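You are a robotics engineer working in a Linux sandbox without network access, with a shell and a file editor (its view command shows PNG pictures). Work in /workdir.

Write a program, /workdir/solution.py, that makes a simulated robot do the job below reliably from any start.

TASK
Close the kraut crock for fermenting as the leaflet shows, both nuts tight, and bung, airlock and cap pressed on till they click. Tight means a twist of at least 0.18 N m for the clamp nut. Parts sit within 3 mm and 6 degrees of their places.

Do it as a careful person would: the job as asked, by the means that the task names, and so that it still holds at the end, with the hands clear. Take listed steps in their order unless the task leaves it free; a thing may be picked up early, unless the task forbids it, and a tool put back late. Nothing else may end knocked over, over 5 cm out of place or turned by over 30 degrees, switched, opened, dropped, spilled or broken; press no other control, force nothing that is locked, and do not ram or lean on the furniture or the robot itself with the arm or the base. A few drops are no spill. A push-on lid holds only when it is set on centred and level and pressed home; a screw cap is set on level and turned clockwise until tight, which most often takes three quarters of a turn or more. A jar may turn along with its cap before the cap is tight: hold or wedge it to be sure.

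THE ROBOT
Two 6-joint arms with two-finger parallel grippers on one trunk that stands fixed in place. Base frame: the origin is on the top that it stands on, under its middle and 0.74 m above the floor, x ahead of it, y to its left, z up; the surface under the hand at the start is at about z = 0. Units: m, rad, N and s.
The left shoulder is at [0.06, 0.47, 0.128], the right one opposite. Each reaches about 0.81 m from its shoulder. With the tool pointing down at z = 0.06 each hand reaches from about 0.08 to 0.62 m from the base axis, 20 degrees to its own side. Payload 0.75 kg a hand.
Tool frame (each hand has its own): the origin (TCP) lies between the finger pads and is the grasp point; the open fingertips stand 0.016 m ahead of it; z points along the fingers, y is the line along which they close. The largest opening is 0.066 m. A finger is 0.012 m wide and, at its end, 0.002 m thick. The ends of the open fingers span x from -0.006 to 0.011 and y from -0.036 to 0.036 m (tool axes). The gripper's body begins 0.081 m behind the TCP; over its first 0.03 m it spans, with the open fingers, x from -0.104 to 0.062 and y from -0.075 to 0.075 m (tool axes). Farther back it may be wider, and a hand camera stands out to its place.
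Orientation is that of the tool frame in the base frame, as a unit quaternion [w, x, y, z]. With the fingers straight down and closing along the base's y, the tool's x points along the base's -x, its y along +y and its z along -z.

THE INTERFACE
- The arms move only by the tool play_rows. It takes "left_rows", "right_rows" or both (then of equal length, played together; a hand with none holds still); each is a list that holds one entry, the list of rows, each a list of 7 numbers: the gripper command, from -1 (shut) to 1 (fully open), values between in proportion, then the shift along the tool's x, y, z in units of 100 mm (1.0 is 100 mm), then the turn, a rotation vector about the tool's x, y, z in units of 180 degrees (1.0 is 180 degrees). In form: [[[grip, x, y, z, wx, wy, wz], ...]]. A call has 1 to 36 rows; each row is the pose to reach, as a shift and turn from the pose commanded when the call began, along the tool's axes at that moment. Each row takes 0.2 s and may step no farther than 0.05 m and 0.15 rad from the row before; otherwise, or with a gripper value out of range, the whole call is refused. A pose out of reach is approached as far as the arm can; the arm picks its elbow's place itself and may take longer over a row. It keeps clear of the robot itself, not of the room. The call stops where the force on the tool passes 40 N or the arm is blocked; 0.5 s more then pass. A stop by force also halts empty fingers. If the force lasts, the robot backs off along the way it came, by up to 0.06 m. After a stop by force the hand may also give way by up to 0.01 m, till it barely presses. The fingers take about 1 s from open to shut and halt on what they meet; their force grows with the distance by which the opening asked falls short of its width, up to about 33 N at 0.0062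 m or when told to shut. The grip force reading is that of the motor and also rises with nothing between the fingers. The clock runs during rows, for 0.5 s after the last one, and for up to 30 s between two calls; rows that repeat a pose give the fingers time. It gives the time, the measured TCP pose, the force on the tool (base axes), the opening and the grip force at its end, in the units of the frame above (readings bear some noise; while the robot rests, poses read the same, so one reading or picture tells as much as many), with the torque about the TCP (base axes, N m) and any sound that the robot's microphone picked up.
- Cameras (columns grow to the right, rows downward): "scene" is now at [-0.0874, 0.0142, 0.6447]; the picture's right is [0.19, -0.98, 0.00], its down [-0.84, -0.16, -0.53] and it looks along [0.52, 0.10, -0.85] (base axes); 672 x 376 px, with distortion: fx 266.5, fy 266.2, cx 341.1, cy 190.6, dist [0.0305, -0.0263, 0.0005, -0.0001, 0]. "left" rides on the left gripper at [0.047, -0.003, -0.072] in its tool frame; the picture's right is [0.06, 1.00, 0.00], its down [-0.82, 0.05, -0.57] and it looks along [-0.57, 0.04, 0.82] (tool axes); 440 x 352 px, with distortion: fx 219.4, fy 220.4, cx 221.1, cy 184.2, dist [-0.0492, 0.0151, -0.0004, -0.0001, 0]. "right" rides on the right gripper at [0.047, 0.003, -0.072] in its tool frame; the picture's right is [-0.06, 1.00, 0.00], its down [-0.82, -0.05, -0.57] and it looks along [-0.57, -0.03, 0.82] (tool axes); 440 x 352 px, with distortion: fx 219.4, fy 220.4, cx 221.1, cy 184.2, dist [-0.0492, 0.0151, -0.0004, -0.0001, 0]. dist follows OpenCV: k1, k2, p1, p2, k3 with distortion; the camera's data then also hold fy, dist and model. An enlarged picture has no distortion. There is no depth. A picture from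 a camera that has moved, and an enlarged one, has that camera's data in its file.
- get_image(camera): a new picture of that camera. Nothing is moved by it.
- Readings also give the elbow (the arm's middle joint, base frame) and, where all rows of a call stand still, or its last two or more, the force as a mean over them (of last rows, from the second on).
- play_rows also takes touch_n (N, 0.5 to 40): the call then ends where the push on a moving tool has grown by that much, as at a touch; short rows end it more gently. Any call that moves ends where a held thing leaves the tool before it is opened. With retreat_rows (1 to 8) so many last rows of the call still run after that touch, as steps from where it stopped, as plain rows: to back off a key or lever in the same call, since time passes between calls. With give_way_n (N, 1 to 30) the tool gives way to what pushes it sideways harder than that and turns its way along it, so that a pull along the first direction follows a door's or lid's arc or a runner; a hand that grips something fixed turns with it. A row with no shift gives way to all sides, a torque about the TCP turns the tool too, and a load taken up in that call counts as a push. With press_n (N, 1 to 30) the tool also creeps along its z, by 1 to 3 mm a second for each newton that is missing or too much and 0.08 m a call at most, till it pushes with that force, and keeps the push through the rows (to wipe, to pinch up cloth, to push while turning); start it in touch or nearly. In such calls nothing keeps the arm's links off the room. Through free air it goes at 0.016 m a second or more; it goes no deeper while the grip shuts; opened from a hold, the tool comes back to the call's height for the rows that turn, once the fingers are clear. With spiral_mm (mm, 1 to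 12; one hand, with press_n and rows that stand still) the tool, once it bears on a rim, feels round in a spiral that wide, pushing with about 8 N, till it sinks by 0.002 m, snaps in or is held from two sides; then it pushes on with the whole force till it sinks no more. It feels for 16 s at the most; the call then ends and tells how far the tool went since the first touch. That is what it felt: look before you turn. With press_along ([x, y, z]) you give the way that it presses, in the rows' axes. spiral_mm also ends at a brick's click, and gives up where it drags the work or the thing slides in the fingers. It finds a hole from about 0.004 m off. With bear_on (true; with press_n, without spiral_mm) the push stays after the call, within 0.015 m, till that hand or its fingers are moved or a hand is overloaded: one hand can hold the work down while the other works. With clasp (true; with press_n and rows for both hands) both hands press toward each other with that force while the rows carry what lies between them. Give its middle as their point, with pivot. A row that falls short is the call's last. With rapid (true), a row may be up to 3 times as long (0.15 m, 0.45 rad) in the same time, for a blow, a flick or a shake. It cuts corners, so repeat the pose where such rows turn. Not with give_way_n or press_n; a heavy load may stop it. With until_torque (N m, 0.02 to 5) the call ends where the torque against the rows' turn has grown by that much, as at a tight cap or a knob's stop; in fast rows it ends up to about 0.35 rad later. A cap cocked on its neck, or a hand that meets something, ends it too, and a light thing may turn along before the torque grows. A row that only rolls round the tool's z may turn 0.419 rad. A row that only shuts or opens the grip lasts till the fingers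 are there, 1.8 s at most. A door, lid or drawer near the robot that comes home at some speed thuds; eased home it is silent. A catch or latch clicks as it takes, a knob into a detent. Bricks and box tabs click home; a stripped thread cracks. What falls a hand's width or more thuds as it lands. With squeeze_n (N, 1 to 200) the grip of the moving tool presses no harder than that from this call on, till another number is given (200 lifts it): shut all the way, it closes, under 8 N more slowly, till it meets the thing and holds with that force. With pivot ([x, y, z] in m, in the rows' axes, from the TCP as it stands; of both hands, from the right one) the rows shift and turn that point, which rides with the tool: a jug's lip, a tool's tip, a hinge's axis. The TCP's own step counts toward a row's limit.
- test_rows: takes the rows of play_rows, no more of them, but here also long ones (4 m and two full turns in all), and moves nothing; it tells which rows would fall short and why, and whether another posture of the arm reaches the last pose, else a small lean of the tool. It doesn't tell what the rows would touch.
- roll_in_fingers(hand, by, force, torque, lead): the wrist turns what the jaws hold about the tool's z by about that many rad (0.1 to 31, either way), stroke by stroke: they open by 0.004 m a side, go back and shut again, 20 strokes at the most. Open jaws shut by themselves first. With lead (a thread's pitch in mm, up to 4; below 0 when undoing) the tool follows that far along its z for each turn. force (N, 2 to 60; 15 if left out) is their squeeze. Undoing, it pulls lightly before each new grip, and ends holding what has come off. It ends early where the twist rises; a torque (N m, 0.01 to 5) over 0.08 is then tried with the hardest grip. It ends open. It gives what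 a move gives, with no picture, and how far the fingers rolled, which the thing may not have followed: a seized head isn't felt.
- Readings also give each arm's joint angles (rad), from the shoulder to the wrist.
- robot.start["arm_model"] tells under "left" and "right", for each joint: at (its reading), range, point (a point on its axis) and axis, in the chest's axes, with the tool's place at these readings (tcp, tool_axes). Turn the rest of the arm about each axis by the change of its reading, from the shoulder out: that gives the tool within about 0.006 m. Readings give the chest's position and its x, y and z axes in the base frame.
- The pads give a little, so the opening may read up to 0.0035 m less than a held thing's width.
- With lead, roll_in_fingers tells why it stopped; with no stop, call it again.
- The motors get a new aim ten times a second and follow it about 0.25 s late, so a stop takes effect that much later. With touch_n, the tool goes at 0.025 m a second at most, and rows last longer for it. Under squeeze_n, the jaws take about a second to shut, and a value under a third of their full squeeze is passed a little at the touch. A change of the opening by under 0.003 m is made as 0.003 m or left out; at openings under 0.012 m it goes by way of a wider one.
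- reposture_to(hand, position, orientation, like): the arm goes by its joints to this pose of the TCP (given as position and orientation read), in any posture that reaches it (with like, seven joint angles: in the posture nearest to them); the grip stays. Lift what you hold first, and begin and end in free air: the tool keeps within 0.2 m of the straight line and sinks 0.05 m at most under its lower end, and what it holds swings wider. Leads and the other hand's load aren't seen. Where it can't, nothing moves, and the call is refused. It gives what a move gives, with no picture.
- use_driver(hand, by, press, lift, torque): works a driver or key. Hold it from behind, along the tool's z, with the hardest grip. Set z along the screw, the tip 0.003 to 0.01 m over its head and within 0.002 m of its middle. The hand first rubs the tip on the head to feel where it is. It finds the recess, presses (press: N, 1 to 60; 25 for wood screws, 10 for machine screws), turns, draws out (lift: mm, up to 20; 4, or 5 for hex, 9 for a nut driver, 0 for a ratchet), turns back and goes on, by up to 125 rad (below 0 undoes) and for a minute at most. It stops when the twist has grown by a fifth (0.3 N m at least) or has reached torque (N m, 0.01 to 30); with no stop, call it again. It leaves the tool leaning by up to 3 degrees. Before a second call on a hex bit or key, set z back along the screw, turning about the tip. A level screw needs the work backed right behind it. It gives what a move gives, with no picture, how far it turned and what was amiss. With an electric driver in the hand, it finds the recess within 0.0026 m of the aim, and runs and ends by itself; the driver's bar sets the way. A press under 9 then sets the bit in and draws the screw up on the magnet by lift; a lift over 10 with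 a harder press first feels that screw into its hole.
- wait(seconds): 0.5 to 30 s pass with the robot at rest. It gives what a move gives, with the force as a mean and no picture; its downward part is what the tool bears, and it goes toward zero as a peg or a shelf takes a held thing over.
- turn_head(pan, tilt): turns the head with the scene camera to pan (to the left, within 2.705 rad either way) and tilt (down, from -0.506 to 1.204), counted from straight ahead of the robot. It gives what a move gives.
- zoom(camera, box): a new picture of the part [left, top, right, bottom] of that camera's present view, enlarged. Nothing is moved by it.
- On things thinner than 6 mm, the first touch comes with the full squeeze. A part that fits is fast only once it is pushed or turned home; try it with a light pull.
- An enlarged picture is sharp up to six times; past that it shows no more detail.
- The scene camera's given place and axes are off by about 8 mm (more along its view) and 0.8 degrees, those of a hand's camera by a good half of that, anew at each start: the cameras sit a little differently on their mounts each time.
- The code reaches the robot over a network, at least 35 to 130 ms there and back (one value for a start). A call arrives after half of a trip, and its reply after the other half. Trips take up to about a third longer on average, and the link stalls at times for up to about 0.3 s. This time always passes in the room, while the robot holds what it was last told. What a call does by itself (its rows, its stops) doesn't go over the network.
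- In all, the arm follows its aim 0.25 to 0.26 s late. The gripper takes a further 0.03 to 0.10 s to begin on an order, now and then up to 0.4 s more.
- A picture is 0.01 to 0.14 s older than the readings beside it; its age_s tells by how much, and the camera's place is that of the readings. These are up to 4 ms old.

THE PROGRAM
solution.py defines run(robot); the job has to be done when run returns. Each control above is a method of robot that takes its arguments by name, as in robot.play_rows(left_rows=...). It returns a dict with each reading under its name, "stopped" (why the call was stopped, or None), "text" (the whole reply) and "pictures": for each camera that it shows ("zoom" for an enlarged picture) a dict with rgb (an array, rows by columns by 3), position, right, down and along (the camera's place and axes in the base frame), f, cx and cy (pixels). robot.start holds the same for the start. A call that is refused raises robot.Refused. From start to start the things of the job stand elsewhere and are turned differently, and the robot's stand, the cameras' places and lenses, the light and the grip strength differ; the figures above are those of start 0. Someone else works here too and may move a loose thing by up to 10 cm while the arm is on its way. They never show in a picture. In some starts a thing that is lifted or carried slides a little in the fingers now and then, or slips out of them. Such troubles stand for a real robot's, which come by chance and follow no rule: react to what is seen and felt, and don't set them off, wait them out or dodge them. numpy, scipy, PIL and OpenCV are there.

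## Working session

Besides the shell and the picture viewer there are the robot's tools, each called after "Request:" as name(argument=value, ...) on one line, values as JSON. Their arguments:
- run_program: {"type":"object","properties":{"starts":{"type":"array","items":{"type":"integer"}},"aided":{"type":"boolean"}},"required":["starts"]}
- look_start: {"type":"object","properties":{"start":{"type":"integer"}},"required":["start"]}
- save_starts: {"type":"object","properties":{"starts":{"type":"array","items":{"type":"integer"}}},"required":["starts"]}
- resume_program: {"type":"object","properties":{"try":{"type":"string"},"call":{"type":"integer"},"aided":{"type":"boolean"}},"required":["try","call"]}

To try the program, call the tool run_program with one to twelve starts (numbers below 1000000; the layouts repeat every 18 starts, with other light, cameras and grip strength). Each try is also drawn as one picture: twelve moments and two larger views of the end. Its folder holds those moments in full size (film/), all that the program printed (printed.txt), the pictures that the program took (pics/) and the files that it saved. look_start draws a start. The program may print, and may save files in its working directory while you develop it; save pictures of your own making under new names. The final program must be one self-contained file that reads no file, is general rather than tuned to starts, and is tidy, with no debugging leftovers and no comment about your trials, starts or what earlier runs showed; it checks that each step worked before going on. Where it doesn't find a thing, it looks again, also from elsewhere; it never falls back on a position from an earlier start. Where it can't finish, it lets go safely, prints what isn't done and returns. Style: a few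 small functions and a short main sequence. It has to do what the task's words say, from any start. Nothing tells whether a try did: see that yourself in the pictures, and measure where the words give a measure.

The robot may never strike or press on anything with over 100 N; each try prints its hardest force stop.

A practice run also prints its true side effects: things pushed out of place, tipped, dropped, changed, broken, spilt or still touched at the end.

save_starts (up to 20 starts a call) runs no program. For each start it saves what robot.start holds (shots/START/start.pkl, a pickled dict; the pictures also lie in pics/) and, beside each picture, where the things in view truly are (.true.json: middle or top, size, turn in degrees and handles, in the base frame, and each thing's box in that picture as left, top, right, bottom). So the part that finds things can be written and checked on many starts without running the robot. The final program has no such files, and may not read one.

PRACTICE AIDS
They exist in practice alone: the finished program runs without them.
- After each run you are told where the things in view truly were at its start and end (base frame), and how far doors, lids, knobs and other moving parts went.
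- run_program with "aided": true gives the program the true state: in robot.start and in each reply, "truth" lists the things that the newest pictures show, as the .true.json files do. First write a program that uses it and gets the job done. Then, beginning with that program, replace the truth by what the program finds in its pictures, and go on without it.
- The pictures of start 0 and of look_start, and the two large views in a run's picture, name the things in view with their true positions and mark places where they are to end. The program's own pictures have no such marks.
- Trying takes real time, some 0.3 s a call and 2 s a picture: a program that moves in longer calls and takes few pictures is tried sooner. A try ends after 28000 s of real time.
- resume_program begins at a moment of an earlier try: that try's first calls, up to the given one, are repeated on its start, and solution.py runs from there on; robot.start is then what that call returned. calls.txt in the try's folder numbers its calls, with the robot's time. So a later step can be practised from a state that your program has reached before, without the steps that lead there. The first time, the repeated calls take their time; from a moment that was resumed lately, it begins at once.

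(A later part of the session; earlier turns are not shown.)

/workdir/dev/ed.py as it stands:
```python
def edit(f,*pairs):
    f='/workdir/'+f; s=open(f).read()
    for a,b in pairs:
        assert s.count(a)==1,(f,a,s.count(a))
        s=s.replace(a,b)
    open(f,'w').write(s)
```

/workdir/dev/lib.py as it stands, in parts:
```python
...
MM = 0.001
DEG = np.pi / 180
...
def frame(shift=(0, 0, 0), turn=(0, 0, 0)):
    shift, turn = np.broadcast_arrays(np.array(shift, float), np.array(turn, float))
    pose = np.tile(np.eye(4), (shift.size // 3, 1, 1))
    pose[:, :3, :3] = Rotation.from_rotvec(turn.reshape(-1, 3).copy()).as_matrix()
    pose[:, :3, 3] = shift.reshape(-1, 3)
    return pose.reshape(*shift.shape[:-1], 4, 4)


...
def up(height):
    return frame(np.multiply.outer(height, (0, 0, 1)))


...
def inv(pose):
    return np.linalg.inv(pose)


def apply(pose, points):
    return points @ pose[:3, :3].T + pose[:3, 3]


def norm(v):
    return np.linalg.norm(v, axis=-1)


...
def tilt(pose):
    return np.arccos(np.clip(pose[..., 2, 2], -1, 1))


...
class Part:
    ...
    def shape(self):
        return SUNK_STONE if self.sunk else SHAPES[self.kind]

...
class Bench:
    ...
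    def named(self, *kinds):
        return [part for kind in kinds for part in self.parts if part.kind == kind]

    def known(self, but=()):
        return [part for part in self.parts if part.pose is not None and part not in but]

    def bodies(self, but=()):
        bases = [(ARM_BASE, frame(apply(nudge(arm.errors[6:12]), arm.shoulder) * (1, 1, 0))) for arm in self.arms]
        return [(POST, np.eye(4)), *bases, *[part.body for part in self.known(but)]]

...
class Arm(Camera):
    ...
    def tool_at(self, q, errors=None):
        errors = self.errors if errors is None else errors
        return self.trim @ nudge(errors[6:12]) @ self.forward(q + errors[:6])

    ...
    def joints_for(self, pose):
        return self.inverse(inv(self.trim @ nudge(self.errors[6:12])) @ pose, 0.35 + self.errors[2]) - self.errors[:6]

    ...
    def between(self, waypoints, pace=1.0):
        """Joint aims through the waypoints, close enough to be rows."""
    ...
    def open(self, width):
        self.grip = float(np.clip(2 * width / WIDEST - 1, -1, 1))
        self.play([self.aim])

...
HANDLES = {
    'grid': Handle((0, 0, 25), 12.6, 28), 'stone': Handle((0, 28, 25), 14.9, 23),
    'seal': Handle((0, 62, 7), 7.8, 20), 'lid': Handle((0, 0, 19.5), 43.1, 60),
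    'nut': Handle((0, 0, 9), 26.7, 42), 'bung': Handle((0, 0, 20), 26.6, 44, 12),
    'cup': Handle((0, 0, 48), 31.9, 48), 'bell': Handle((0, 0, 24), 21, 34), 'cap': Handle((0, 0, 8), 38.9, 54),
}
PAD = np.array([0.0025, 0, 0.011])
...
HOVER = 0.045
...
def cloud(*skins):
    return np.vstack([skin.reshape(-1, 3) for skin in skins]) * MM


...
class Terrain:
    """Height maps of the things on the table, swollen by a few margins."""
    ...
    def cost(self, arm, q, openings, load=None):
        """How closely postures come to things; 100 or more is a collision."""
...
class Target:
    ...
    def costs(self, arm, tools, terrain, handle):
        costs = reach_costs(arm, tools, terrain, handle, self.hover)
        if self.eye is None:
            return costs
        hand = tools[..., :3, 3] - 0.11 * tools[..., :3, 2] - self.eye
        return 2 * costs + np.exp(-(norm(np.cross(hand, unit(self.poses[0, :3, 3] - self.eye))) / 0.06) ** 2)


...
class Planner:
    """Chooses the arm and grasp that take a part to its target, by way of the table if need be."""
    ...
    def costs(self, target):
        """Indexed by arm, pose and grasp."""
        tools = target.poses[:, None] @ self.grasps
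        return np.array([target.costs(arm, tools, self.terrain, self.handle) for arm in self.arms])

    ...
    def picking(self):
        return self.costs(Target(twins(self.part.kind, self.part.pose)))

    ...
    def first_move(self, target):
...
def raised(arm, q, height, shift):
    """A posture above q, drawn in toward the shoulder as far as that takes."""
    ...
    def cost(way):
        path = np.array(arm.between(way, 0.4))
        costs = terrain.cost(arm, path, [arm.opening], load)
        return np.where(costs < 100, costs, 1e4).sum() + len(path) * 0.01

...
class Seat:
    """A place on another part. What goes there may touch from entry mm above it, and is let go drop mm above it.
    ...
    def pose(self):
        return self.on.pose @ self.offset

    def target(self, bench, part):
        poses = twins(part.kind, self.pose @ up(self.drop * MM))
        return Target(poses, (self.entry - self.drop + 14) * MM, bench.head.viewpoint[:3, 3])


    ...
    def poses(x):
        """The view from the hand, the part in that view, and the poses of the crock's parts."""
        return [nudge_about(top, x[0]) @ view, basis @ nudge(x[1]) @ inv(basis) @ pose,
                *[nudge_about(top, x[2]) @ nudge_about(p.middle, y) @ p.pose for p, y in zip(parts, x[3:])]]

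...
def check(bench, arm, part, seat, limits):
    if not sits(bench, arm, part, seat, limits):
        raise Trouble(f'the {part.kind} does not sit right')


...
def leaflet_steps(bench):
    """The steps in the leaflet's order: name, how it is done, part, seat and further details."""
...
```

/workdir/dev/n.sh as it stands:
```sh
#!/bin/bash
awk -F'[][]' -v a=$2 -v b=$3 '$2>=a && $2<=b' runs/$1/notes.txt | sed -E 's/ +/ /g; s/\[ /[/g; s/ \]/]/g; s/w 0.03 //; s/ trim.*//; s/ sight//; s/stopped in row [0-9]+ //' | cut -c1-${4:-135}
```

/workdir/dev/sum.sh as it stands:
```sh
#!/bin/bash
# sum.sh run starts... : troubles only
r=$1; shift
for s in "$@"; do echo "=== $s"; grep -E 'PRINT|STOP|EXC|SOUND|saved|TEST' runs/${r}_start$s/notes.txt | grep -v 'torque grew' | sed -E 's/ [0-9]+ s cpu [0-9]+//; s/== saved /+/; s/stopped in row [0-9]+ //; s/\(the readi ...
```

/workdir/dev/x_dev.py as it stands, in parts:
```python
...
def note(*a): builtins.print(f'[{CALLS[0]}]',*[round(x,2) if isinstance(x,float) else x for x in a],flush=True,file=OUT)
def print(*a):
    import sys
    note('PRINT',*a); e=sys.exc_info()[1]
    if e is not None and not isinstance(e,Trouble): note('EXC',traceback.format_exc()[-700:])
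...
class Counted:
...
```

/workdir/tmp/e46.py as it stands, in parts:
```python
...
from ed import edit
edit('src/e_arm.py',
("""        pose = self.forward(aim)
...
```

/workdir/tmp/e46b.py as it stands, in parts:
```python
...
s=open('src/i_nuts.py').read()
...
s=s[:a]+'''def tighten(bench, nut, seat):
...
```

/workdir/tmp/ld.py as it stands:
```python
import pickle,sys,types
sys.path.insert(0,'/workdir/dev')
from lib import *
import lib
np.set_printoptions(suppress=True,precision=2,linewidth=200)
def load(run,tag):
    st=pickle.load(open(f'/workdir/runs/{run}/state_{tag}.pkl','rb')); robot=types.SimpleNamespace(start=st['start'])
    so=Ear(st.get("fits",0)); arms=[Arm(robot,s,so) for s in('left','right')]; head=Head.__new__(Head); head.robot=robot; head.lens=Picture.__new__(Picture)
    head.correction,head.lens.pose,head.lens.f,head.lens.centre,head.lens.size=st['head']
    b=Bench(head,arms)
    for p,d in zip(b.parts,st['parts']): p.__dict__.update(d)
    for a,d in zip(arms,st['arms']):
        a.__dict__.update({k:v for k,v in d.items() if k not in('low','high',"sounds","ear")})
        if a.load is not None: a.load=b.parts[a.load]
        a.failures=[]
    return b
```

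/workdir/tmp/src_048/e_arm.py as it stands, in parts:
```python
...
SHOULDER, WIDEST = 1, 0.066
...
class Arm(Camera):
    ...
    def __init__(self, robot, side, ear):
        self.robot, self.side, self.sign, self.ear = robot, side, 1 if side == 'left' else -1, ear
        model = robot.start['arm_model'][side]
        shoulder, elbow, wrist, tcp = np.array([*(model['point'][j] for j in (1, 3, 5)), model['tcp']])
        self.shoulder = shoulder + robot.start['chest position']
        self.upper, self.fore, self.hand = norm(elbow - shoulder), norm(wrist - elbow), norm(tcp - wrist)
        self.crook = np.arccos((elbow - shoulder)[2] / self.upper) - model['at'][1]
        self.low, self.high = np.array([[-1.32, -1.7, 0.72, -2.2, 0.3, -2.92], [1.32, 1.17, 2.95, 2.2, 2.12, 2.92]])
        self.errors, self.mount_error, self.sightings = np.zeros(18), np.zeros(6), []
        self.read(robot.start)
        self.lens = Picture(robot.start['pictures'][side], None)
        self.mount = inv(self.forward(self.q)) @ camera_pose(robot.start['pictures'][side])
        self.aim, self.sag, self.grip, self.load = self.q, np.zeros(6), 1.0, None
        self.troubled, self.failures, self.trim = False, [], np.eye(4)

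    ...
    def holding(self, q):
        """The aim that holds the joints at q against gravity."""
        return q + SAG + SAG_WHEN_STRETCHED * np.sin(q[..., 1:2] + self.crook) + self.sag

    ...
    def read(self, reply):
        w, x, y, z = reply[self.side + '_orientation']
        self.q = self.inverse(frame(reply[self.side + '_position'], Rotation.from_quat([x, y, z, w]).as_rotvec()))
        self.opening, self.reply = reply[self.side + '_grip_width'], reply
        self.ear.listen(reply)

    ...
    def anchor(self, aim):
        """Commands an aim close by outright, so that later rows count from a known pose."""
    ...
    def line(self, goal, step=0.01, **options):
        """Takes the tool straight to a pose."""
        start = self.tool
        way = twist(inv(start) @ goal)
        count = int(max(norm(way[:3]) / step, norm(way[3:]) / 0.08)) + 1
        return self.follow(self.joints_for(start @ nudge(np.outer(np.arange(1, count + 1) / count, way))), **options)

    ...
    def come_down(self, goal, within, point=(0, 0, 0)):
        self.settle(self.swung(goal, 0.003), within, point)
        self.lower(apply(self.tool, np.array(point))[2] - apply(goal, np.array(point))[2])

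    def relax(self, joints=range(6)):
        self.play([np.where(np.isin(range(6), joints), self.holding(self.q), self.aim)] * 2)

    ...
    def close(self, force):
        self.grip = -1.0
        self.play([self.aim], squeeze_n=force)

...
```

```bash
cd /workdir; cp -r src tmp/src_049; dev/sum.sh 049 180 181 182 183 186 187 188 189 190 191
```

```text
=== 180
[71] +ready [120] +grid [173] +stone1 [225] +stone2 [240] +chk [254] +chk [316] +seal [393] +lid [549] +start1 [720] +run2 [751] +run1 [894] +tight1 [1051] +tight2 [1095] +again1 [1193] snap [1198] +bung [1275] snap [1281] +cup [1330] +bell [1338] +again2 [1428] snap [1433] +cap [1436] +end [1436] the crock is closed 
=== 181
[78] +ready [135] +grid [217] +stone1 [271] +stone2 [285] +chk [299] +chk [351] +seal [435] +lid [599] +start1 [1050] +run2 [1084] +run1 [1240] +tight1 [1429] +tight2 [1481] +again1 [1543] snap [1548] +bung [1621] snap [1627] +cup [1708] +bell [1716] +again2 [1811] snap [1812] pop [1813] snap [1816] +cap [1819] +end [1819] the crock is closed 
=== 182
[74] +ready [126] +grid [192] +stone1 [251] trying again: the stone does not sit right [313] +stone2 [327] +chk [341] +chk [384] +seal [468] +lid [620] +start1 [970] +run2 [1003] +run1 [1137] +tight1 [1298] +tight2 [1350] +again1 [1441] snap [1446] +bung [1520] snap [1526] +cup [1574] +bell [1582] +again2 [1673] snap [1678] +cap [1681] +end [1681] the crock is closed 
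=== 183
[87] +ready [98] trying again: the grid is not where it was [165] +grid [222] +stone1 [309] +stone2 [325] +chk [341] +chk [388] +seal [476] +lid [632] +start1 [968] +run2 [1000] +run1 [1139] +tight1 [1280] +tight2 [1331] +again1 [1424] snap [1429] +bung [1500] snap [1506] +cup [1583] +bell [1591] +again2 [1682] snap [1687] +cap [1690] +end [1690] the crock is closed 
=== 186
[71] +ready [130] +grid [151] STOP (left hand): the held thing left the tool [152] trying again: the arm was held up: (left hand): the held thing left the tool; the command [248] +stone1 [326] +stone2 [342] +chk [358] +chk [402] +seal [488] +lid [641] +start1 [1059] +run2 [1093] +run1 [1238] +tight1 [1383] +tight2 [1431] +again1 [1489] STOP (left hand): the force on the tool passed its limit at 40 N  [1510] snap [1515] +bung [1603] snap [1609] +cup [1687] +bell [1695] +again2 [1788] snap [1793] +cap [1796] +end [1796] the crock is closed 
=== 187
[71] +ready [121] +grid [177] +stone1 [233] +stone2 [247] +chk [261] +chk [308] +seal [382] +lid [533] +start1 [703] +run2 [735] +run1 [884] +tight1 [1039] +tight2 [1086] +again1 [1175] snap [1180] +bung [1224] snap [1230] +cup [1305] +bell [1313] +again2 [1403] snap [1408] +cap [1411] +end [1411] the crock is closed 
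=== 188
[71] +ready [125] +grid [140] trying again: the stone is not where it was [195] STOP (right hand): the held thing left the tool [196] trying again: the arm was held up: (right hand): the held thing left the tool; the comman [255] +stone1 [351] +stone2 [425] +chk [507] +chk [522] +chk [602] +seal [650] +lid [1006] +start1 [1175] +run2 [1238] +run1 [1383] +tight1 [1535] +tight2 [1596] +again1 [1655] snap [1655] STOP (right hand): the force on the tool passed its limit at 40 N  [1661] +bung [1739] snap [1745] +cup [1793] +bell [1801] +again2 [1861] snap [1866] +cap [1869] +end [1869] the crock is closed 
=== 189
[88] +ready [138] +grid [194] +stone1 [253] +stone2 [268] +chk [282] +chk [326] +seal [406] +lid [556] +start1 [881] +run2 [915] +run1 [1060] +tight1 [1206] +tight2 [1250] +again1 [1343] snap [1348] +bung [1420] snap [1426] +cup [1502] +bell [1510] +again2 [1596] snap [1601] +cap [1604] +end [1604] the crock is closed 
=== 190
[71] +ready [150] +grid [207] +stone1 [260] +stone2 [274] +chk [288] +chk [334] +seal [419] +lid [610] +start1 [973] +run2 [1005] +run1 [1162] +tight1 [1331] +tight2 [1377] +again1 [1472] snap [1477] +bung [1555] snap [1561] +cup [1644] +bell [1652] +again2 [1740] snap [1745] +cap [1748] +end [1748] the crock is closed 
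=== 191
[71] +ready [152] +grid [204] +stone1 [263] +stone2 [277] +chk [291] +chk [350] +seal [365] trying again: the lid is not where it was [447] +lid [640] +start1 [946] +run2 [978] +run1 [1121] +tight1 [1260] +tight2 [1311] +again1 [1374] snap [1379] +bung [1422] snap [1428] +cup [1507] +bell [1515] +again2 [1600] snap, pop [1601] snap [1606] +cap [1609] +end [1609] the crock is closed 
```

```bash
cd /workdir && dev/sum.sh 049 185; dev/sum.sh 049 184 | cut -c1-3500
```

```text
=== 185
[71] +ready [176] +grid [287] trying again: the stone does not sit right [361] +stone1 [453] +stone2 [468] +chk [484] +chk [509] trying again: no clear way for the arm [545] trying again: no clear way for the arm [581] trying again: no clear way for the arm [618] trying again: no clear way for the arm [657] trying again: no clear way for the arm [695] trying again: no clear way for the arm [729] trying again: no clear way for the arm [770] trying again: no clear way for the arm [810] trying again: no clear way for the arm [847] trying again: no clear way for the arm [885] trying again: no clear way for the arm [921] STOP (left hand): the held thing left the tool [922] trying again: the arm was held up: (left hand): the held thing left the tool; the command [922] +exc [928] +end [928] not done: lay the seal on, set the lid on, start the first nut, run the second nut down,  
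=== 184
[75] +ready [132] +grid [189] +stone1 [277] +stone2 [292] +chk [307] +chk [355] +seal [409] +lid [601] +start1 [615] trying again: the nut is not where it was [974] +run2 [1006] +run1 [1144] +tight1 [1308] +tight2 [1360] +again1 [1453] snap [1458] +bung [1500] snap [1506] +cup [1611] +bell [1619] +again2 [1699] snap [1723] STOP (left hand): the force on the tool passed its limit at 44 N  [1800] STOP (left hand): the force on the tool passed its limit at 40 N  [1824] pop [1824] STOP (left hand): the force on the tool passed its limit at 40 N  [1825] snap [1830] trying again: the cap did not click [1865] STOP (left hand): the force on the tool passed its limit at 40 N  [1916] pop [1916] STOP (left hand): the force on the tool passed its limit at 50 N  [1945] snap [1970] STOP (left hand): the force on the tool passed its limit at 40 N  [1976] trying again: the cap did not click [2008] STOP (left hand): the force on the tool passed its limit at 42 N  [2040] STOP (right hand): the force on the tool passed its limit at 40 N  [2070] STOP (left hand): the force on the tool passed its limit at 40 N  [2107] STOP (right hand): the force on the tool passed its limit at 40 N  [2142] trying again: the cap did not click [2174] STOP (left hand): the force on the tool passed its limit at 40 N  [2236] STOP (left hand): the force on the tool passed its limit at 42 N  [2300] STOP (left hand): the force on the tool passed its limit at 40 N  [2306] trying again: the cap did not click [2371] STOP (right hand): the force on the tool passed its limit at 40 N  [2399] STOP (left hand): the force on the tool passed its limit at 42 N  [2433] STOP (right hand): the force on the tool passed its limit at 40 N  [2466] trying again: the cap did not click [2498] STOP (left hand): the force on the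 tool passed its limit at 40 N  [2532] STOP (right hand): the force on the tool passed its limit at 40 N  [2559] STOP (left hand): the force on the tool passed its limit at 40 N  [2622] STOP (left hand): the force on the tool passed its limit at 40 N  [2628] trying again: the cap did not click [2666] STOP (right hand): the force on the tool passed its limit at 40 N  [2691] STOP (right hand): the force on the tool passed its limit at 40 N  [2713] STOP (right hand): the force on the tool passed its limit at 40 N  [2739] STOP (right hand): the force on the tool passed its limit at 40 N  [2762] STOP (right hand): the force on the tool passed its limit at 40 N  [2768] trying again: the cap did not click [2805] STOP (right hand): the force on the tool passed its limit at 42 N  [2806] trying again: the arm was held up: (right hand): the force on the tool passed its limit  [2839] STOP (left hand): the force on the tool passed its limit at 40 N  [2892] STOP (left hand): the force on the tool passed its limit at 40 N  [2944] STOP (left hand): the force on the tool passed its limit at 41 N  [2950] trying again: the cap did not click [2982] STOP (left hand): the force on the tool passed its limit at 40 N  [3016] STOP (right hand): the force on the tool passed its limit at 40 N  [3044] STOP (left hand): the force on the tool passed its limit at 42 N  [3101] STOP (left hand): the force on the tool passed its limit at 40 N  [3107] trying again: the cap did not click [3140] STOP (left hand): the force on the tool passed its limit at 43 N  [3174] STOP (right hand): the force on the tool passed its limit at 40 N  [3202] STOP (left hand): the force on the tool passed its limit at 45 N  [3262] STOP 
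```

```bash
cd /workdir && dev/n.sh 049_start184 1619 2150 | head -120
```

```text
[1619] == saved again2 2364 s cpu 302
[1639] picked cap right cost 2.5 lean 10 w 38.9 [0.7 1.2 0.6 -0.1 0. 0.]
[1673] picked cap left cost 1.4 lean 10 w 38.9 [0.2 -1.4 0.5 -0.2 -0.3 -0.3]
[1678] cap l 0.9 0.89 own 1.00/1.00 [-1.8 0.8 220.3] mis [2.2 19. 0.4]
[1681] cap l 0.9 0.9 own 0.98/1.00 [-1. -0. 215.8] mis [1.3 14.6 0.4]
[1686] cap l 0.9 0.89 own 0.98/1.00 [0.8 -0.9 211.] mis [0.8 9.8 0.5]
[1697] cap l 0.91 0.89 own 0.94/1.00 [-0.3 -1.1 201.8] mis [0.4 0.7 0.6]
[1699] SOUND heard: snap
[1703] cap l 0.9 0.89 own 0.97/1.00 [-0.3 -0.8 202.] mis [0.3 0.8 0.3]
[1709] cap l 0.89 0.89 own 0.94/1.00 [-0.3 -0.8 201.9] mis [0.3 0.8 0.1]
[1717] press 0 [1.2 -1. 1.8] Fz 10.9
[1718] press 4 [1.1 -1. 1.5] Fz 14.8
[1719] press 8 [1. -0.9 1.4] Fz 17.5
[1720] press 12 [1. -1.2 1.2] Fz 34.5
[1721] press 16 [0.9 -1.1 1.1] Fz 20.5
[1722] press 20 [0.9 -1.1 1.] Fz 25.8
[1723] STOP (left hand): the force on the tool passed its limit at 44 N (the readings are from after the 
[1729] cap l 0.89 0.87 own 0.98/1.00 [-0.3 -0.8 201.9] mis [0.3 0.7 0.5]
[1736] cap l 0.94 0.89 own 0.98/0.96 [-0.6 -1. 201.5] mis [0.7 0.2 0.4]
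[1744] press 0 [0. 0. 0.] Fz -0.2
[1745] press 4 [0. -0.1 -0.1] Fz 11.8
[1746] press 8 [0. -0.2 -0.2] Fz 17.2
[1747] press 12 [0.1 -0.2 -0.2] Fz 19.7
[1748] press 16 [0.1 -0.2 -0.3] Fz 27.8
[1749] press 20 [0.4 -0.3 -0.5] Fz 33.0
[1750] press 26 [0.3 -0.5 -0.7] Fz 37.6
[1751] press 2 [0.3 -0.2 -0.4] Fz 3.6
[1756] cap l 0.94 0.9 own 0.97/1.00 [-0.5 -1. 201.5] mis [0.6 0.2 0.3]
[1763] cap l 0.83 0.89 own 0.98/1.00 [-0.4 -0.9 201.7] mis [0.5 0.4 0.2]
[1767] press 0 [-0.1 0.3 1.7] Fz 12.0
[1768] press 4 [-0.2 0.3 1.4] Fz 14.8
[1769] press 8 [-0.2 0.3 1.3] Fz 28.8
[1770] press 12 [-0.2 0.4 1.2] Fz 23.4
[1771] press 16 [-0.3 0.3 1.2] Fz 28.8
[1772] press 20 [-0.3 0.3 1.1] Fz 36.3
[1773] press 26 [-0.3 0.4 0.9] Fz 35.2
[1778] cap l 0.89 0.89 own 0.97/1.00 [-0.3 -0.8 201.8] mis [0.4 0.6 0.2]
[1785] cap l 0.92 0.9 own 0.97/0.98 [-0.5 -1. 201.6] mis [0.6 0.3 0.5]
[1794] press 0 [-0. 0.1 0.1] Fz -4.2
[1795] press 4 [-0. 0. -0.1] Fz 3.8
[1796] press 8 [0.1 0. -0.1] Fz 11.1
[1797] press 12 [0.1 -0.3 -0.] Fz 14.5
[1798] press 16 [0.1 -0.4 -0.2] Fz 22.2
[1799] press 20 [0.1 -0.4 -0.2] Fz 29.6
[1800] STOP (left hand): the force on the tool passed its limit at 40 N (the readings are from after the 
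[1802] press 2 [0.1 -0.3 0.] Fz 11.7
[1807] cap l 0.94 0.9 own 0.97/0.98 [-0.6 -1. 201.5] mis [0.7 0.2 0.5]
[1814] cap l 0.88 0.88 own 1.00/1.00 [-0.4 -0.7 201.8] mis [0.4 0.6 0.6]
[1818] press 0 [0. 0.1 1.8] Fz 12.7
[1819] press 4 [-0.2 0.3 1.5] Fz 21.1
[1820] press 8 [-0.3 0.3 1.4] Fz 25.0
[1821] press 12 [-0.3 0.3 1.4] Fz 21.1
[1822] press 16 [-0.3 0.3 1.5] Fz 25.2
[1823] press 20 [-0.4 0.4 1.4] Fz 36.6
[1824] SOUND heard: pop
[1824] STOP (left hand): the force on the tool passed its limit at 40 N (the readings are from after the 
[1825] SOUND heard: snap
[1830] cap l 0.89 0.88 own 0.98/1.00 [-0.3 -0.8 201.8] mis [0.4 0.7 0.2]
[1830] PRINT trying again: the cap did not click
[1844] cap l 0.87 0.89 own 0.91/1.00 [-0.6 -1. 201.5] mis [0.7 0.3 0.5]
[1850] cap l 0.91 0.89 own 1.00/1.00 [-0.4 -1. 201.8] mis [0.5 0.5 0.6]
[1859] press 0 [0.5 -1.1 1.7] Fz 12.1
[1860] press 4 [0.2 -0.9 1.4] Fz 14.9
[1861] press 8 [0.2 -0.9 1.2] Fz 8.3
[1862] press 12 [0.3 -0.8 1.2] Fz 15.7
[1863] press 16 [0.3 -0.8 1.1] Fz 27.8
[1864] press 20 [0.3 -0.8 1.] Fz 33.6
[1865] STOP (left hand): the force on the tool passed its limit at 40 N (the readings are from after the 
[1871] cap l 0.92 0.89 own 0.98/1.00 [-0.4 -1. 201.8] mis [0.5 0.5 0.7]
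[1877] cap l 0.95 0.89 own 0.97/1.00 [-0.4 -1. 201.6] mis [0.5 0.3 0.3]
[1887] press 0 [-0. 0. 0.1] Fz -3.8
[1888] press 4 [0.1 -0. 0.1] Fz 13.8
[1889] press 8 [0.1 -0. -0.1] Fz 18.2
[1890] press 12 [0.1 -0.1 -0.1] Fz 16.7
[1891] press 16 [0.1 -0.2 -0.1] Fz 24.6
[1892] press 20 [0.1 -0.2 -0.2] Fz 29.7
[1893] press 26 [-0.1 -0.6 -0.4] Fz 38.5
[1894] press 2 [-0.2 -0.4 0.] Fz 2.0
[1899] cap l 0.96 0.89 own 0.97/1.00 [-0.5 -1. 201.5] mis [0.6 0.3 0.5]
[1905] cap l 0.9 0.88 own 0.97/1.00 [-0.5 -1. 201.7] mis [0.6 0.4 0.7]
[1910] press 0 [1.3 -0.4 1.9] Fz 12.5
[1911] press 4 [1.2 -0.3 1.6] Fz 8.6
[1912] press 8 [1.1 -0.2 1.4] Fz 8.1
[1913] press 12 [1.1 -0.2 1.] Fz 18.7
[1914] press 16 [1.1 -0.2 0.9] Fz 33.7
[1915] press 20 [1.1 -0.2 0.8] Fz 35.9
[1916] SOUND heard: pop
[1916] STOP (left hand): the force on the tool passed its limit at 50 N (the readings are from after the 
[1922] cap l 0.93 0.91 own 0.95/1.00 [-0.5 -1.1 203.] mis [0.8 1.9 0.8]
[1928] cap l 0.93 0.91 own 0.97/1.00 [-0.5 -1. 203.] mis [0.7 1.9 0.3]
[1941] press 0 [-0. 0. 0.5] Fz -0.6
[1942] press 4 [0.1 -0.1 -0.1] Fz 6.6
[1943] press 8 [0.1 -0.2 -0.3] Fz 16.6
[1944] press 12 [0.2 -0.1 -0.6] Fz 23.8
[1945] SOUND heard: snap
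[1945] press 16 [-0.3 0. -1.5] Fz 27.4
[1946] press 2 [-0.3 0.1 -1.3] Fz 2.7
[1951] cap l 0.94 0.89 own 0.97/1.00 [-0.5 -1. 201.7] mis [0.5 0.4 0.4]
[1957] cap l 0.9 0.88 own 1.00/1.00 [-0.4 -1. 201.8] mis [0.5 0.5 0.8]
[1965] press 0 [1.1 -0.3 1.8] Fz 14.3
[1966] press 4 [1. -0.1 1.4] Fz 21.7
[1967] press 8 [1. -0.1 1.3] Fz 22.0
[1968] press 12 [0.7 0. 1.3] Fz 31.0
[1969] press 16 [0.6 0. 1.] Fz 36.7
[1970] STOP (left hand): the force on the tool passed its limit at 40 N (the readings are from after the 
[1976] cap l 0.91 0.88 own 1.00/0.98 [-0.5 -1. 201.7] mis [0.6 0.4 0.9]
[1976] PRINT trying again: the cap did not click
[1991] cap l 0.96 0.9 own 1.00/1.00 [-0.5 -1. 201.5] mis [0.6 0.2 0.2]
[1998] cap l 0.87 0.9 own 0.98/1.00 [-0.7 -0.9 201.6] mis [0.9 0.4 1.4]
[2002] press 0 [0.2 -0.5 1.5] Fz 12.8
[2003] press 4 [0.2 -0.4 1.3] Fz 14.3
[2004] press 8 [0.1 -0.3 1.2] Fz 13.3
[2005] press 12 [0. -0.3 1.1] Fz 19.5
[2006] press 16 [-0. -0.4 1.] Fz 24.8
[2007] press 20 [-0.5 -0.6 1.2] Fz 34.7
[2008] STOP (left hand): the force on the tool passed its limit at 42 N (the readings are from after the 
[2014] cap l 0.87 0.89 own 1.00/1.00 [-0.7 -1. 201.5] mis [0.9 0.3 1.4]
[2024] cap r 0.78 0.89 own 0.88/1.00 [-0.3 -1. 201.8] mis [0.4 0.6 0.1]
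[2034] press 0 [0. -0.1 0.] Fz -5.9
[2035] press 4 [-0. 0.1 -0.1] Fz 10.2
```

```bash
cd /workdir && dev/n.sh 049_start185 484 930 200 | head -50
```

```text
[484] stone l 0.69 0.8 own 0.85/0.88 [1.6 -29.1 94.1] mis [1.7 0.5 1.4]
[484] == saved chk 800 s cpu 114
[509] picked seal left cost 2.1 lean 11 w 8.1 [0.5 0.3 1.9 -0.1 0.1 0.2]
[509] PRINT trying again: no clear way for the arm
[545] picked seal left cost 2.2 lean 9 w 7.0 [0.3 -1.3 1.6 -0.3 -0.1 -0.1]
[545] PRINT trying again: no clear way for the arm
[581] picked seal left cost 2.3 lean 0 w 7.0 [-2.1 -1.7 0. 0.1 -0. -0.1]
[581] PRINT trying again: no clear way for the arm
[618] picked seal left cost 2.6 lean 1 w 7.8 [2. 0.1 0.3 -0.4 -0.2 0.2]
[618] PRINT trying again: no clear way for the arm
[657] picked seal left cost 2.7 lean 11 w 7.2 [1.8 3.1 0.3 -0.2 -0.2 -0.3]
[657] PRINT trying again: no clear way for the arm
[695] picked seal left cost 2.9 lean 10 w 8.1 [0.7 1.4 -1. 0.1 -0.7 -0.1]
[695] PRINT trying again: no clear way for the arm
[729] picked seal left cost 3.0 lean 9 w 7.2 [0.4 2.2 0.9 0.7 0.4 0.1]
[729] PRINT trying again: no clear way for the arm
[770] picked seal left cost 3.1 lean 1 w 8.1 [-0.4 0.3 0.1 0.4 -0.2 -0.]
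[770] PRINT trying again: no clear way for the arm
[810] picked seal left cost 3.1 lean 10 w 8.1 [-0.5 0.2 0. 0.2 -0. 0.2]
[810] PRINT trying again: no clear way for the arm
[847] picked seal left cost 3.2 lean 9 w 7.5 [1.4 1.7 0.1 -0.3 -0.2 0.]
[847] PRINT trying again: no clear way for the arm
[885] picked seal left cost 3.2 lean 10 w 7.0 [0.1 0.8 -0.6 0.2 0.1 0.2]
[885] PRINT trying again: no clear way for the arm
[921] STOP (left hand): the held thing left the tool
[922] PRINT trying again: the arm was held up: (left hand): the held thing left the tool; the commanded pose is now the measured one
[922] == saved exc 1202 s cpu 168
[928] == saved end 1205 s cpu 168
[928] PRINT not done: lay the seal on, set the lid on, start the first nut, run the second nut down, run the first nut down, tighten the first nut, tighten the second nut, check the first nut, press t
```

```bash
cd /workdir && cat > tmp/p50.py <<'E'
import sys; sys.path.insert(0,'tmp')
from ld import *
b=load('049_start185','chk')
for p in b.known(): print(p.kind,p.middle*1e3, 'yaw %.0f'%(np.arctan2(p.pose[1,0],p.pose[0,0])/DEG))
st=[s for s in leaflet_steps(b) if s[0]=='lay the seal on'][0]; part,seat=st[2:4]; target=seat.target(b,part)
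pl=Planner(b,part); E=pl.costs(target); print('ending',E.min((1,2)),'picking',pl.picking.min((1,2)))
mv=pl.first_move(target); arm=mv.arm; print(arm.side,mv.cost,mv.target is target)
tool=up(HOVER)@part.pose@mv.grasp; arm.q=arm.joints_for(tool); part.in_hand=part.planned=inv(mv.grasp); part.pose=None; arm.load=part; arm.opening=0.008
terrain=Terrain(b.bodies()); tools=target.poses@inv(part.in_hand); costs=target.costs(arm,tools,terrain,HANDLES['seal']); k=costs.argmin(); print(np.sort(costs)[:6])
goal=arm.joints_for(up(target.hover)@tools[k]); print('q',arm.q,'goal',goal,arm.tool_at(goal)[:3,3]*1e3,180-tilt(tools[k])/DEG)
L=apply(part.in_hand,part.shape.cloud[::len(part.shape.cloud)//250+1])
print('ends',terrain.cost(arm,np.array([arm.q,goal]),[.008],L))
for h in np.arange(.1,.37,.03):
    way=[arm.q,*[raised(arm,q,h,(0,0)) for q in(arm.q,goal)],goal]; path=np.array(arm.between(way,.4)); c=terrain.cost(arm,path,[.008],L); c0=terrain.cost(arm,path,[.008])
    print('%.2f'%h,len(path),np.flatnonzero(c>=100),np.flatnonzero(c0>=100),(arm.tool_at(way[2])[:3,3]-arm.tool_at(goal)[:3,3])*1e3)
E
python3 tmp/p50.py
```

```text
leaflet [673.78 -33.42 135.83] yaw -88
crock [452.22 -38.25  74.36] yaw 28
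holder [ 287.91 -228.06   11.65] yaw -90
lid [ 465.09 -349.61   12.5 ] yaw 80
grid [452.86 -38.35  93.61] yaw 28
seal [514.7  293.47   5.45] yaw -0
stone [438.41 -12.04  93.65] yaw 28
stone [467.25 -63.27  93.66] yaw -151
cap [ 143.45 -302.86    6.31] yaw 0
bell [ 230.59 -467.52   14.56] yaw 0
nut [ 290.68 -136.72    7.96] yaw -0
nut [277.59 -56.25   7.96] yaw -0
bung [ 210.24 -242.28   12.  ] yaw -0
cup [ 365.4  -191.13   16.99] yaw -70
ending [1.85 3.38] picking [ 0. inf]
left 1.9399119076433173 True
[1.85 1.97 1.98 2.   2.52 2.55]
q [-0.26  0.38  1.41  0.08  1.57  0.08] goal [-0.86  0.6   0.84  0.13  1.9   0.4 ] [426.57  74.39 109.92] 9.990774227199239
ends [  0. 100.]
0.10 24 [23] [] [-16.18  18.38   0.  ]
0.13 27 [26] [] [-20.8   23.62  20.08]
0.16 30 [29] [] [-28.75  32.65  50.08]
0.19 34 [32 33] [] [-38.04  43.2   80.08]
0.22 38 [36 37] [] [-48.78  55.4  110.08]
0.25 42 [40 41] [] [-61.13  69.43 140.08]
0.28 47 [45 46] [] [-75.28  85.5  170.08]
0.31 51 [49 50] [] [-85.45  97.58 198.89]
0.34 55 [53 54] [] [-94.03 108.38 227.79]
0.37 59 [57 58] [] [-104.67  121.86  257.81]
```

View /workdir/runs/049_start185/film.png

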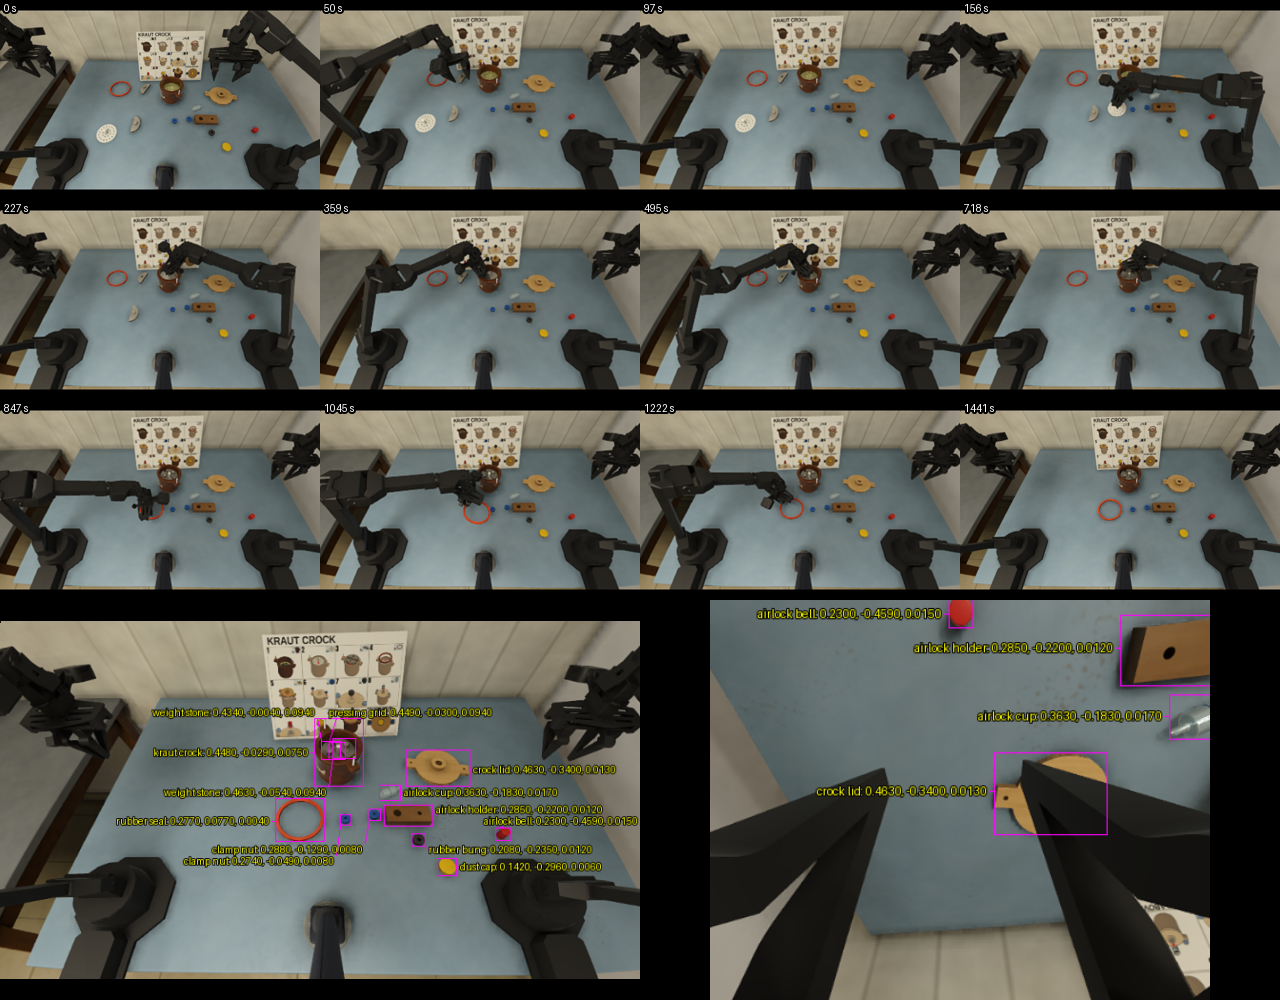

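```bash
cd /workdir && cat > tmp/p51.py <<'E'
import sys,glob,os; sys.path.insert(0,'tmp')
from ld import *
np.set_printoptions(precision=3)
for d in sorted(glob.glob('runs/04[4689]_start*')):
    try: st=pickle.load(open(d+'/state_ready.pkl','rb'))['start']
    except Exception as e: continue
    o=[]
    for s in('left','right'):
        m=st['arm_model'][s]; sh,el,wr=(np.array(m['point'][j]) for j in(1,3,5)); v=el-sh
        out=np.sign((v[:2]*(wr-sh)[:2]).sum())
        o.append('%s at1 %.3f crook %.3f signed %.4f'%(s[0],m['at'][1],np.arccos(v[2]/norm(v))-m['at'][1],out*np.arccos(v[2]/norm(v))-m['at'][1]))
    print(d[5:],*o)
print(m)
E
python3 tmp/p51.py
```

```text
044_start126 l at1 0.194 crook 0.196 signed 0.1960 r at1 0.554 crook 0.196 signed 0.1960
044_start129 l at1 0.405 crook 0.196 signed 0.1960 r at1 0.036 crook 0.196 signed 0.1959
044_start130 l at1 0.174 crook 0.196 signed 0.1959 r at1 0.256 crook 0.196 signed 0.1961
044_start131 l at1 -0.069 crook 0.196 signed 0.1960 r at1 -0.112 crook 0.196 signed 0.1959
044_start132 l at1 0.201 crook 0.196 signed 0.1960 r at1 0.404 crook 0.196 signed 0.1960
044_start134 l at1 0.399 crook 0.196 signed 0.1958 r at1 0.043 crook 0.196 signed 0.1958
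044_start136 l at1 0.073 crook 0.196 signed 0.1959 r at1 0.474 crook 0.196 signed 0.1958
044_start137 l at1 0.057 crook 0.196 signed 0.1960 r at1 0.506 crook 0.196 signed 0.1959
044_start138 l at1 -0.002 crook 0.196 signed 0.1960 r at1 0.538 crook 0.196 signed 0.1958
044_start139 l at1 0.048 crook 0.196 signed 0.1959 r at1 0.518 crook 0.196 signed 0.1960
044_start142 l at1 0.733 crook 0.196 signed 0.1958 r at1 0.002 crook 0.196 signed 0.1959
044_start143 l at1 0.323 crook 0.196 signed 0.1960 r at1 -0.044 crook 0.196 signed 0.1957
046_start156 l at1 0.062 crook 0.196 signed 0.1959 r at1 0.547 crook 0.196 signed 0.1959
046_start157 l at1 0.217 crook 0.196 signed 0.1960 r at1 0.308 crook 0.196 signed 0.1959
046_start158 l at1 0.398 crook 0.196 signed 0.1960 r at1 -0.078 crook 0.196 signed 0.1958
046_start159 l at1 0.404 crook 0.196 signed 0.1957 r at1 0.118 crook 0.196 signed 0.1958
046_start160 l at1 0.644 crook 0.196 signed 0.1960 r at1 -0.070 crook 0.196 signed 0.1958
046_start161 l at1 0.235 crook 0.196 signed 0.1959 r at1 -0.067 crook 0.196 signed 0.1958
046_start162 l at1 0.027 crook 0.196 signed 0.1959 r at1 0.404 crook 0.196 signed 0.1959
046_start163 l at1 0.005 crook 0.196 signed 0.1961 r at1 0.642 crook 0.196 signed 0.1960
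046_start164 l at1 0.303 crook 0.196 signed 0.1957 r at1 0.200 crook 0.196 signed 0.1960
046_start165 l at1 0.286 crook 0.196 signed 0.1958 r at1 0.166 crook 0.196 signed 0.1959
046_start166 l at1 0.246 crook 0.196 signed 0.1960 r at1 0.204 crook 0.196 signed 0.1959
046_start167 l at1 0.612 crook 0.196 signed 0.1959 r at1 -0.068 crook 0.196 signed 0.1959
048_start168 l at1 0.170 crook 0.196 signed 0.1958 r at1 0.383 crook 0.196 signed 0.1956
048_start169 l at1 0.035 crook 0.196 signed 0.1960 r at1 0.281 crook 0.196 signed 0.1958
048_start170 l at1 0.647 crook 0.196 signed 0.1959 r at1 0.084 crook 0.196 signed 0.1959
048_start171 l at1 0.079 crook 0.196 signed 0.1957 r at1 0.490 crook 0.196 signed 0.1960
048_start172 l at1 0.052 crook 0.196 signed 0.1959 r at1 0.353 crook 0.196 signed 0.1960
048_start173 l at1 0.063 crook 0.196 signed 0.1959 r at1 0.653 crook 0.196 signed 0.1960
048_start174 l at1 -0.076 crook 0.196 signed 0.1960 r at1 0.547 crook 0.196 signed 0.1956
048_start175 l at1 0.130 crook 0.196 signed 0.1960 r at1 0.304 crook 0.196 signed 0.1957
048_start176 l at1 0.383 crook 0.196 signed 0.1958 r at1 0.106 crook 0.196 signed 0.1958
048_start177 l at1 0.384 crook 0.196 signed 0.1959 r at1 0.272 crook 0.196 signed 0.1961
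048_start178 l at1 -0.055 crook 0.196 signed 0.1960 r at1 -0.035 crook 0.196 signed 0.1957
048_start179 l at1 0.326 crook 0.196 signed 0.1960 r at1 -0.051 crook 0.196 signed 0.1960
049_start180 l at1 0.222 crook 0.196 signed 0.1958 r at1 0.278 crook 0.196 signed 0.1959
049_start181 l at1 0.011 crook 0.196 signed 0.1959 r at1 0.605 crook 0.196 signed 0.1958
049_start182 l at1 0.234 crook 0.196 signed 0.1959 r at1 0.239 crook 0.196 signed 0.1958
049_start183 l at1 0.280 crook 0.196 signed 0.1959 r at1 0.093 crook 0.196 signed 0.1959
049_start184 l at1 0.285 crook 0.196 signed 0.1959 r at1 0.350 crook 0.196 signed 0.1960
049_start185 l at1 -0.345 crook 0.493 signed 0.1959 r at1 0.016 crook 0.196 signed 0.1961
049_start186 l at1 0.058 crook 0.196 signed 0.1958 r at1 0.374 crook 0.196 signed 0.1958
049_start187 l at1 0.166 crook 0.196 signed 0.1959 r at1 0.379 crook 0.196 signed 0.1960
049_start188 l at1 0.639 crook 0.196 signed 0.1957 r at1 0.001 crook 0.196 signed 0.1959
049_start189 l at1 0.082 crook 0.196 signed 0.1961 r at1 0.383 crook 0.196 signed 0.1959
049_start190 l at1 0.088 crook 0.196 signed 0.1961 r at1 0.335 crook 0.196 signed 0.1957
049_start191 l at1 0.089 crook 0.196 signed 0.1959 r at1 0.500 crook 0.196 signed 0.1958
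{'at': [0.93602, 0.50021, 0.0, 0.76411, 0.0007, 1.89002, 0.93393], 'range': [[-3.05433, 3.05433], [-1.81514, 1.22173], [0.0, 0.0], [0.03491, 3.10669], [-3.05433, 3.05433], [-1.8326, 2.19911], [-3.05433, 3.05433]], 'point': [[0.06, -0.47, -0.048], [0.06, -0.47, 0.0], [0.06, -0.47, 0.0], [0.1763, -0.3121, 0.2347], [0.2894, -0.1585, 0.295], [0.3459, -0.0818, 0.3252], [0.3451, -0.0828, 0.2205]], 'axis': [[0.0, 0.0, 1.0], [-0.8052, 0.593, 0.0], [0.0, 0.0, 0.0], [-0.8052, 0.593, 0.0], [0.5654, 0.7677, 0.3016], [-0.8053, 0.5928, 0.0007], [-0.0081, -0.0099, -0.9999]], 'slides': [False, False, False, False, False, False, False], 'tcp': [0.3444, -0.0837, 0.1255], 'tool_axes': [[-1.0, -0.0015, 0.0073], [-0.0016, 1.0, -0.0098], [-0.0073, -0.0098, -0.9999]]}
```

```bash
cd /workdir && python3 - <<'E'
import sys; sys.path.insert(0,'dev'); from ed import edit
edit('src/e_arm.py',("""        self.crook = np.arccos((elbow - shoulder)[2] / self.upper) - model['at'][1]
""","""        outward = np.cross(model['axis'][1], (0, 0, 1))
        self.crook = np.arctan2((elbow - shoulder) @ outward, (elbow - shoulder)[2]) - model['at'][1]
"""))
E
sed -n 1695,1712p runs/049_start184/calls.txt | cut -c1-160
cat > dev/x_pull.py <<'E'
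def heights(arm,tag):
    t=arm.robot.zoom(camera='scene',box=[200,40,470,200]).get('truth',[])
    note(tag,[(x['name'].split()[-1],round(x['centre'][2]*1e3,1)) for x in t if x['name'].split()[-1] in('cap','cup','bung','bell')],'tool z %.1f'%(arm.tool[2,3]*1e3),'Fz',arm.reply[arm.side+'_force'][2],'w',arm.opening)
def run(robot):
    start=robot.start; robot=Counted(robot)
    bench=load(robot,'/workdir/runs/049_start184/state_again2.pkl')
    for a in bench.arms: a.read(start); a.anchor(a.holding(a.q)); a.trim=np.eye(4)
    arm=bench.arms[0]; cup,cap=bench.named('cup','cap'); seat=Seat(cup,up(0.052),7,4,(2.6,7,8),(2.5,1.5,5))
    cap.pose=seat.pose; cap.at_crock=True
    check(bench,arm,cap,seat,seat.limits); heights(arm,'before')
    goal=frame(apply(cap.pose,np.array([0,0,.008]))-apply(arm.tool,PAD))@arm.tool
    arm.open(0.054); arm.line(up(0.025)@goal); arm.line(up(0.005)@goal); arm.come_down(goal,0.6); arm.relax([SHOULDER]); arm.close(30); heights(arm,'gripped')
    t=arm.tool
    for h in (1,2,3,4,6,8,10,13,16):
        try: arm.line(up(h*MM)@t,free=False)
        except Trouble as e: note('T',e)
        heights(arm,'lift %d'%h)
E
python3 build.py dev/x_dev.py dev/x_pull.py
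```

```text
1695 3100.1 s play_rows
1696 3100.2 s zoom
1697 3100.3 s zoom
1698 3103.2 s play_rows
1699 3104.2 s play_rows
1700 3106.0 s play_rows
1701 3106.7 s play_rows
1702 3106.8 s zoom
1703 3106.8 s zoom
1704 3110.1 s play_rows
1705 3110.3 s test_rows
1706 3111.3 s play_rows
1707 3112.3 s play_rows
1708 3112.3 s zoom
1709 3112.4 s zoom
1710 3115.7 s play_rows
1711 3116.9 s play_rows
1712 3120.5 s play_rows
```

Request:
save_starts(starts=[500,501,502,503,504,505,506,507,508,509,510,511,512,513,514,515,516,517,518,519])

```text
shots/500: start.pkl, pics/000_scene.true.json, pics/000_right.true.json, pics/000_left.true.json
shots/501: start.pkl, pics/000_scene.true.json, pics/000_right.true.json, pics/000_left.true.json
shots/502: start.pkl, pics/000_scene.true.json, pics/000_right.true.json, pics/000_left.true.json
shots/503: start.pkl, pics/000_scene.true.json, pics/000_right.true.json, pics/000_left.true.json
shots/504: start.pkl, pics/000_scene.true.json, pics/000_right.true.json, pics/000_left.true.json
shots/505: start.pkl, pics/000_scene.true.json, pics/000_right.true.json, pics/000_left.true.json
shots/506: start.pkl, pics/000_scene.true.json, pics/000_right.true.json, pics/000_left.true.json
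shots/507: start.pkl, pics/000_scene.true.json, pics/000_right.true.json, pics/000_left.true.json
shots/508: start.pkl, pics/000_scene.true.json, pics/000_right.true.json, pics/000_left.true.json
shots/509: start.pkl, pics/000_scene.true.json, pics/000_right.true.json, pics/000_left.true.json
shots/510: start.pkl, pics/000_scene.true.json, pics/000_right.true.json, pics/000_left.true.json
shots/511: start.pkl, pics/000_scene.true.json, pics/000_right.true.json, pics/000_left.true.json
shots/512: start.pkl, pics/000_scene.true.json, pics/000_right.true.json, pics/000_left.true.json
shots/513: start.pkl, pics/000_scene.true.json, pics/000_right.true.json, pics/000_left.true.json
shots/514: start.pkl, pics/000_scene.true.json, pics/000_right.true.json, pics/000_left.true.json
shots/515: start.pkl, pics/000_scene.true.json, pics/000_right.true.json, pics/000_left.true.json
shots/516: start.pkl, pics/000_scene.true.json, pics/000_right.true.json, pics/000_left.true.json
shots/517: start.pkl, pics/000_scene.true.json, pics/000_right.true.json, pics/000_left.true.json
shots/518: start.pkl, pics/000_scene.true.json, pics/000_right.true.json, pics/000_left.true.json
shots/519: start.pkl, pics/000_scene.true.json, pics/000_right.true.json, pics/000_left.true.json
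```

Request:
save_starts(starts=[520,521,522,523,524,525,526,527,528,529,530,531,532,533,534,535,536,537,538,539])

```text
shots/520: start.pkl, pics/000_scene.true.json, pics/000_right.true.json, pics/000_left.true.json
shots/521: start.pkl, pics/000_scene.true.json, pics/000_right.true.json, pics/000_left.true.json
shots/522: start.pkl, pics/000_scene.true.json, pics/000_right.true.json, pics/000_left.true.json
shots/523: start.pkl, pics/000_scene.true.json, pics/000_right.true.json, pics/000_left.true.json
shots/524: start.pkl, pics/000_scene.true.json, pics/000_right.true.json, pics/000_left.true.json
shots/525: start.pkl, pics/000_scene.true.json, pics/000_right.true.json, pics/000_left.true.json
shots/526: start.pkl, pics/000_scene.true.json, pics/000_right.true.json, pics/000_left.true.json
shots/527: start.pkl, pics/000_scene.true.json, pics/000_right.true.json, pics/000_left.true.json
shots/528: start.pkl, pics/000_scene.true.json, pics/000_right.true.json, pics/000_left.true.json
shots/529: start.pkl, pics/000_scene.true.json, pics/000_right.true.json, pics/000_left.true.json
shots/530: start.pkl, pics/000_scene.true.json, pics/000_right.true.json, pics/000_left.true.json
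shots/531: start.pkl, pics/000_scene.true.json, pics/000_right.true.json, pics/000_left.true.json
shots/532: start.pkl, pics/000_scene.true.json, pics/000_right.true.json, pics/000_left.true.json
shots/533: start.pkl, pics/000_scene.true.json, pics/000_right.true.json, pics/000_left.true.json
shots/534: start.pkl, pics/000_scene.true.json, pics/000_right.true.json, pics/000_left.true.json
shots/535: start.pkl, pics/000_scene.true.json, pics/000_right.true.json, pics/000_left.true.json
shots/536: start.pkl, pics/000_scene.true.json, pics/000_right.true.json, pics/000_left.true.json
shots/537: start.pkl, pics/000_scene.true.json, pics/000_right.true.json, pics/000_left.true.json
shots/538: start.pkl, pics/000_scene.true.json, pics/000_right.true.json, pics/000_left.true.json
shots/539: start.pkl, pics/000_scene.true.json, pics/000_right.true.json, pics/000_left.true.json
```

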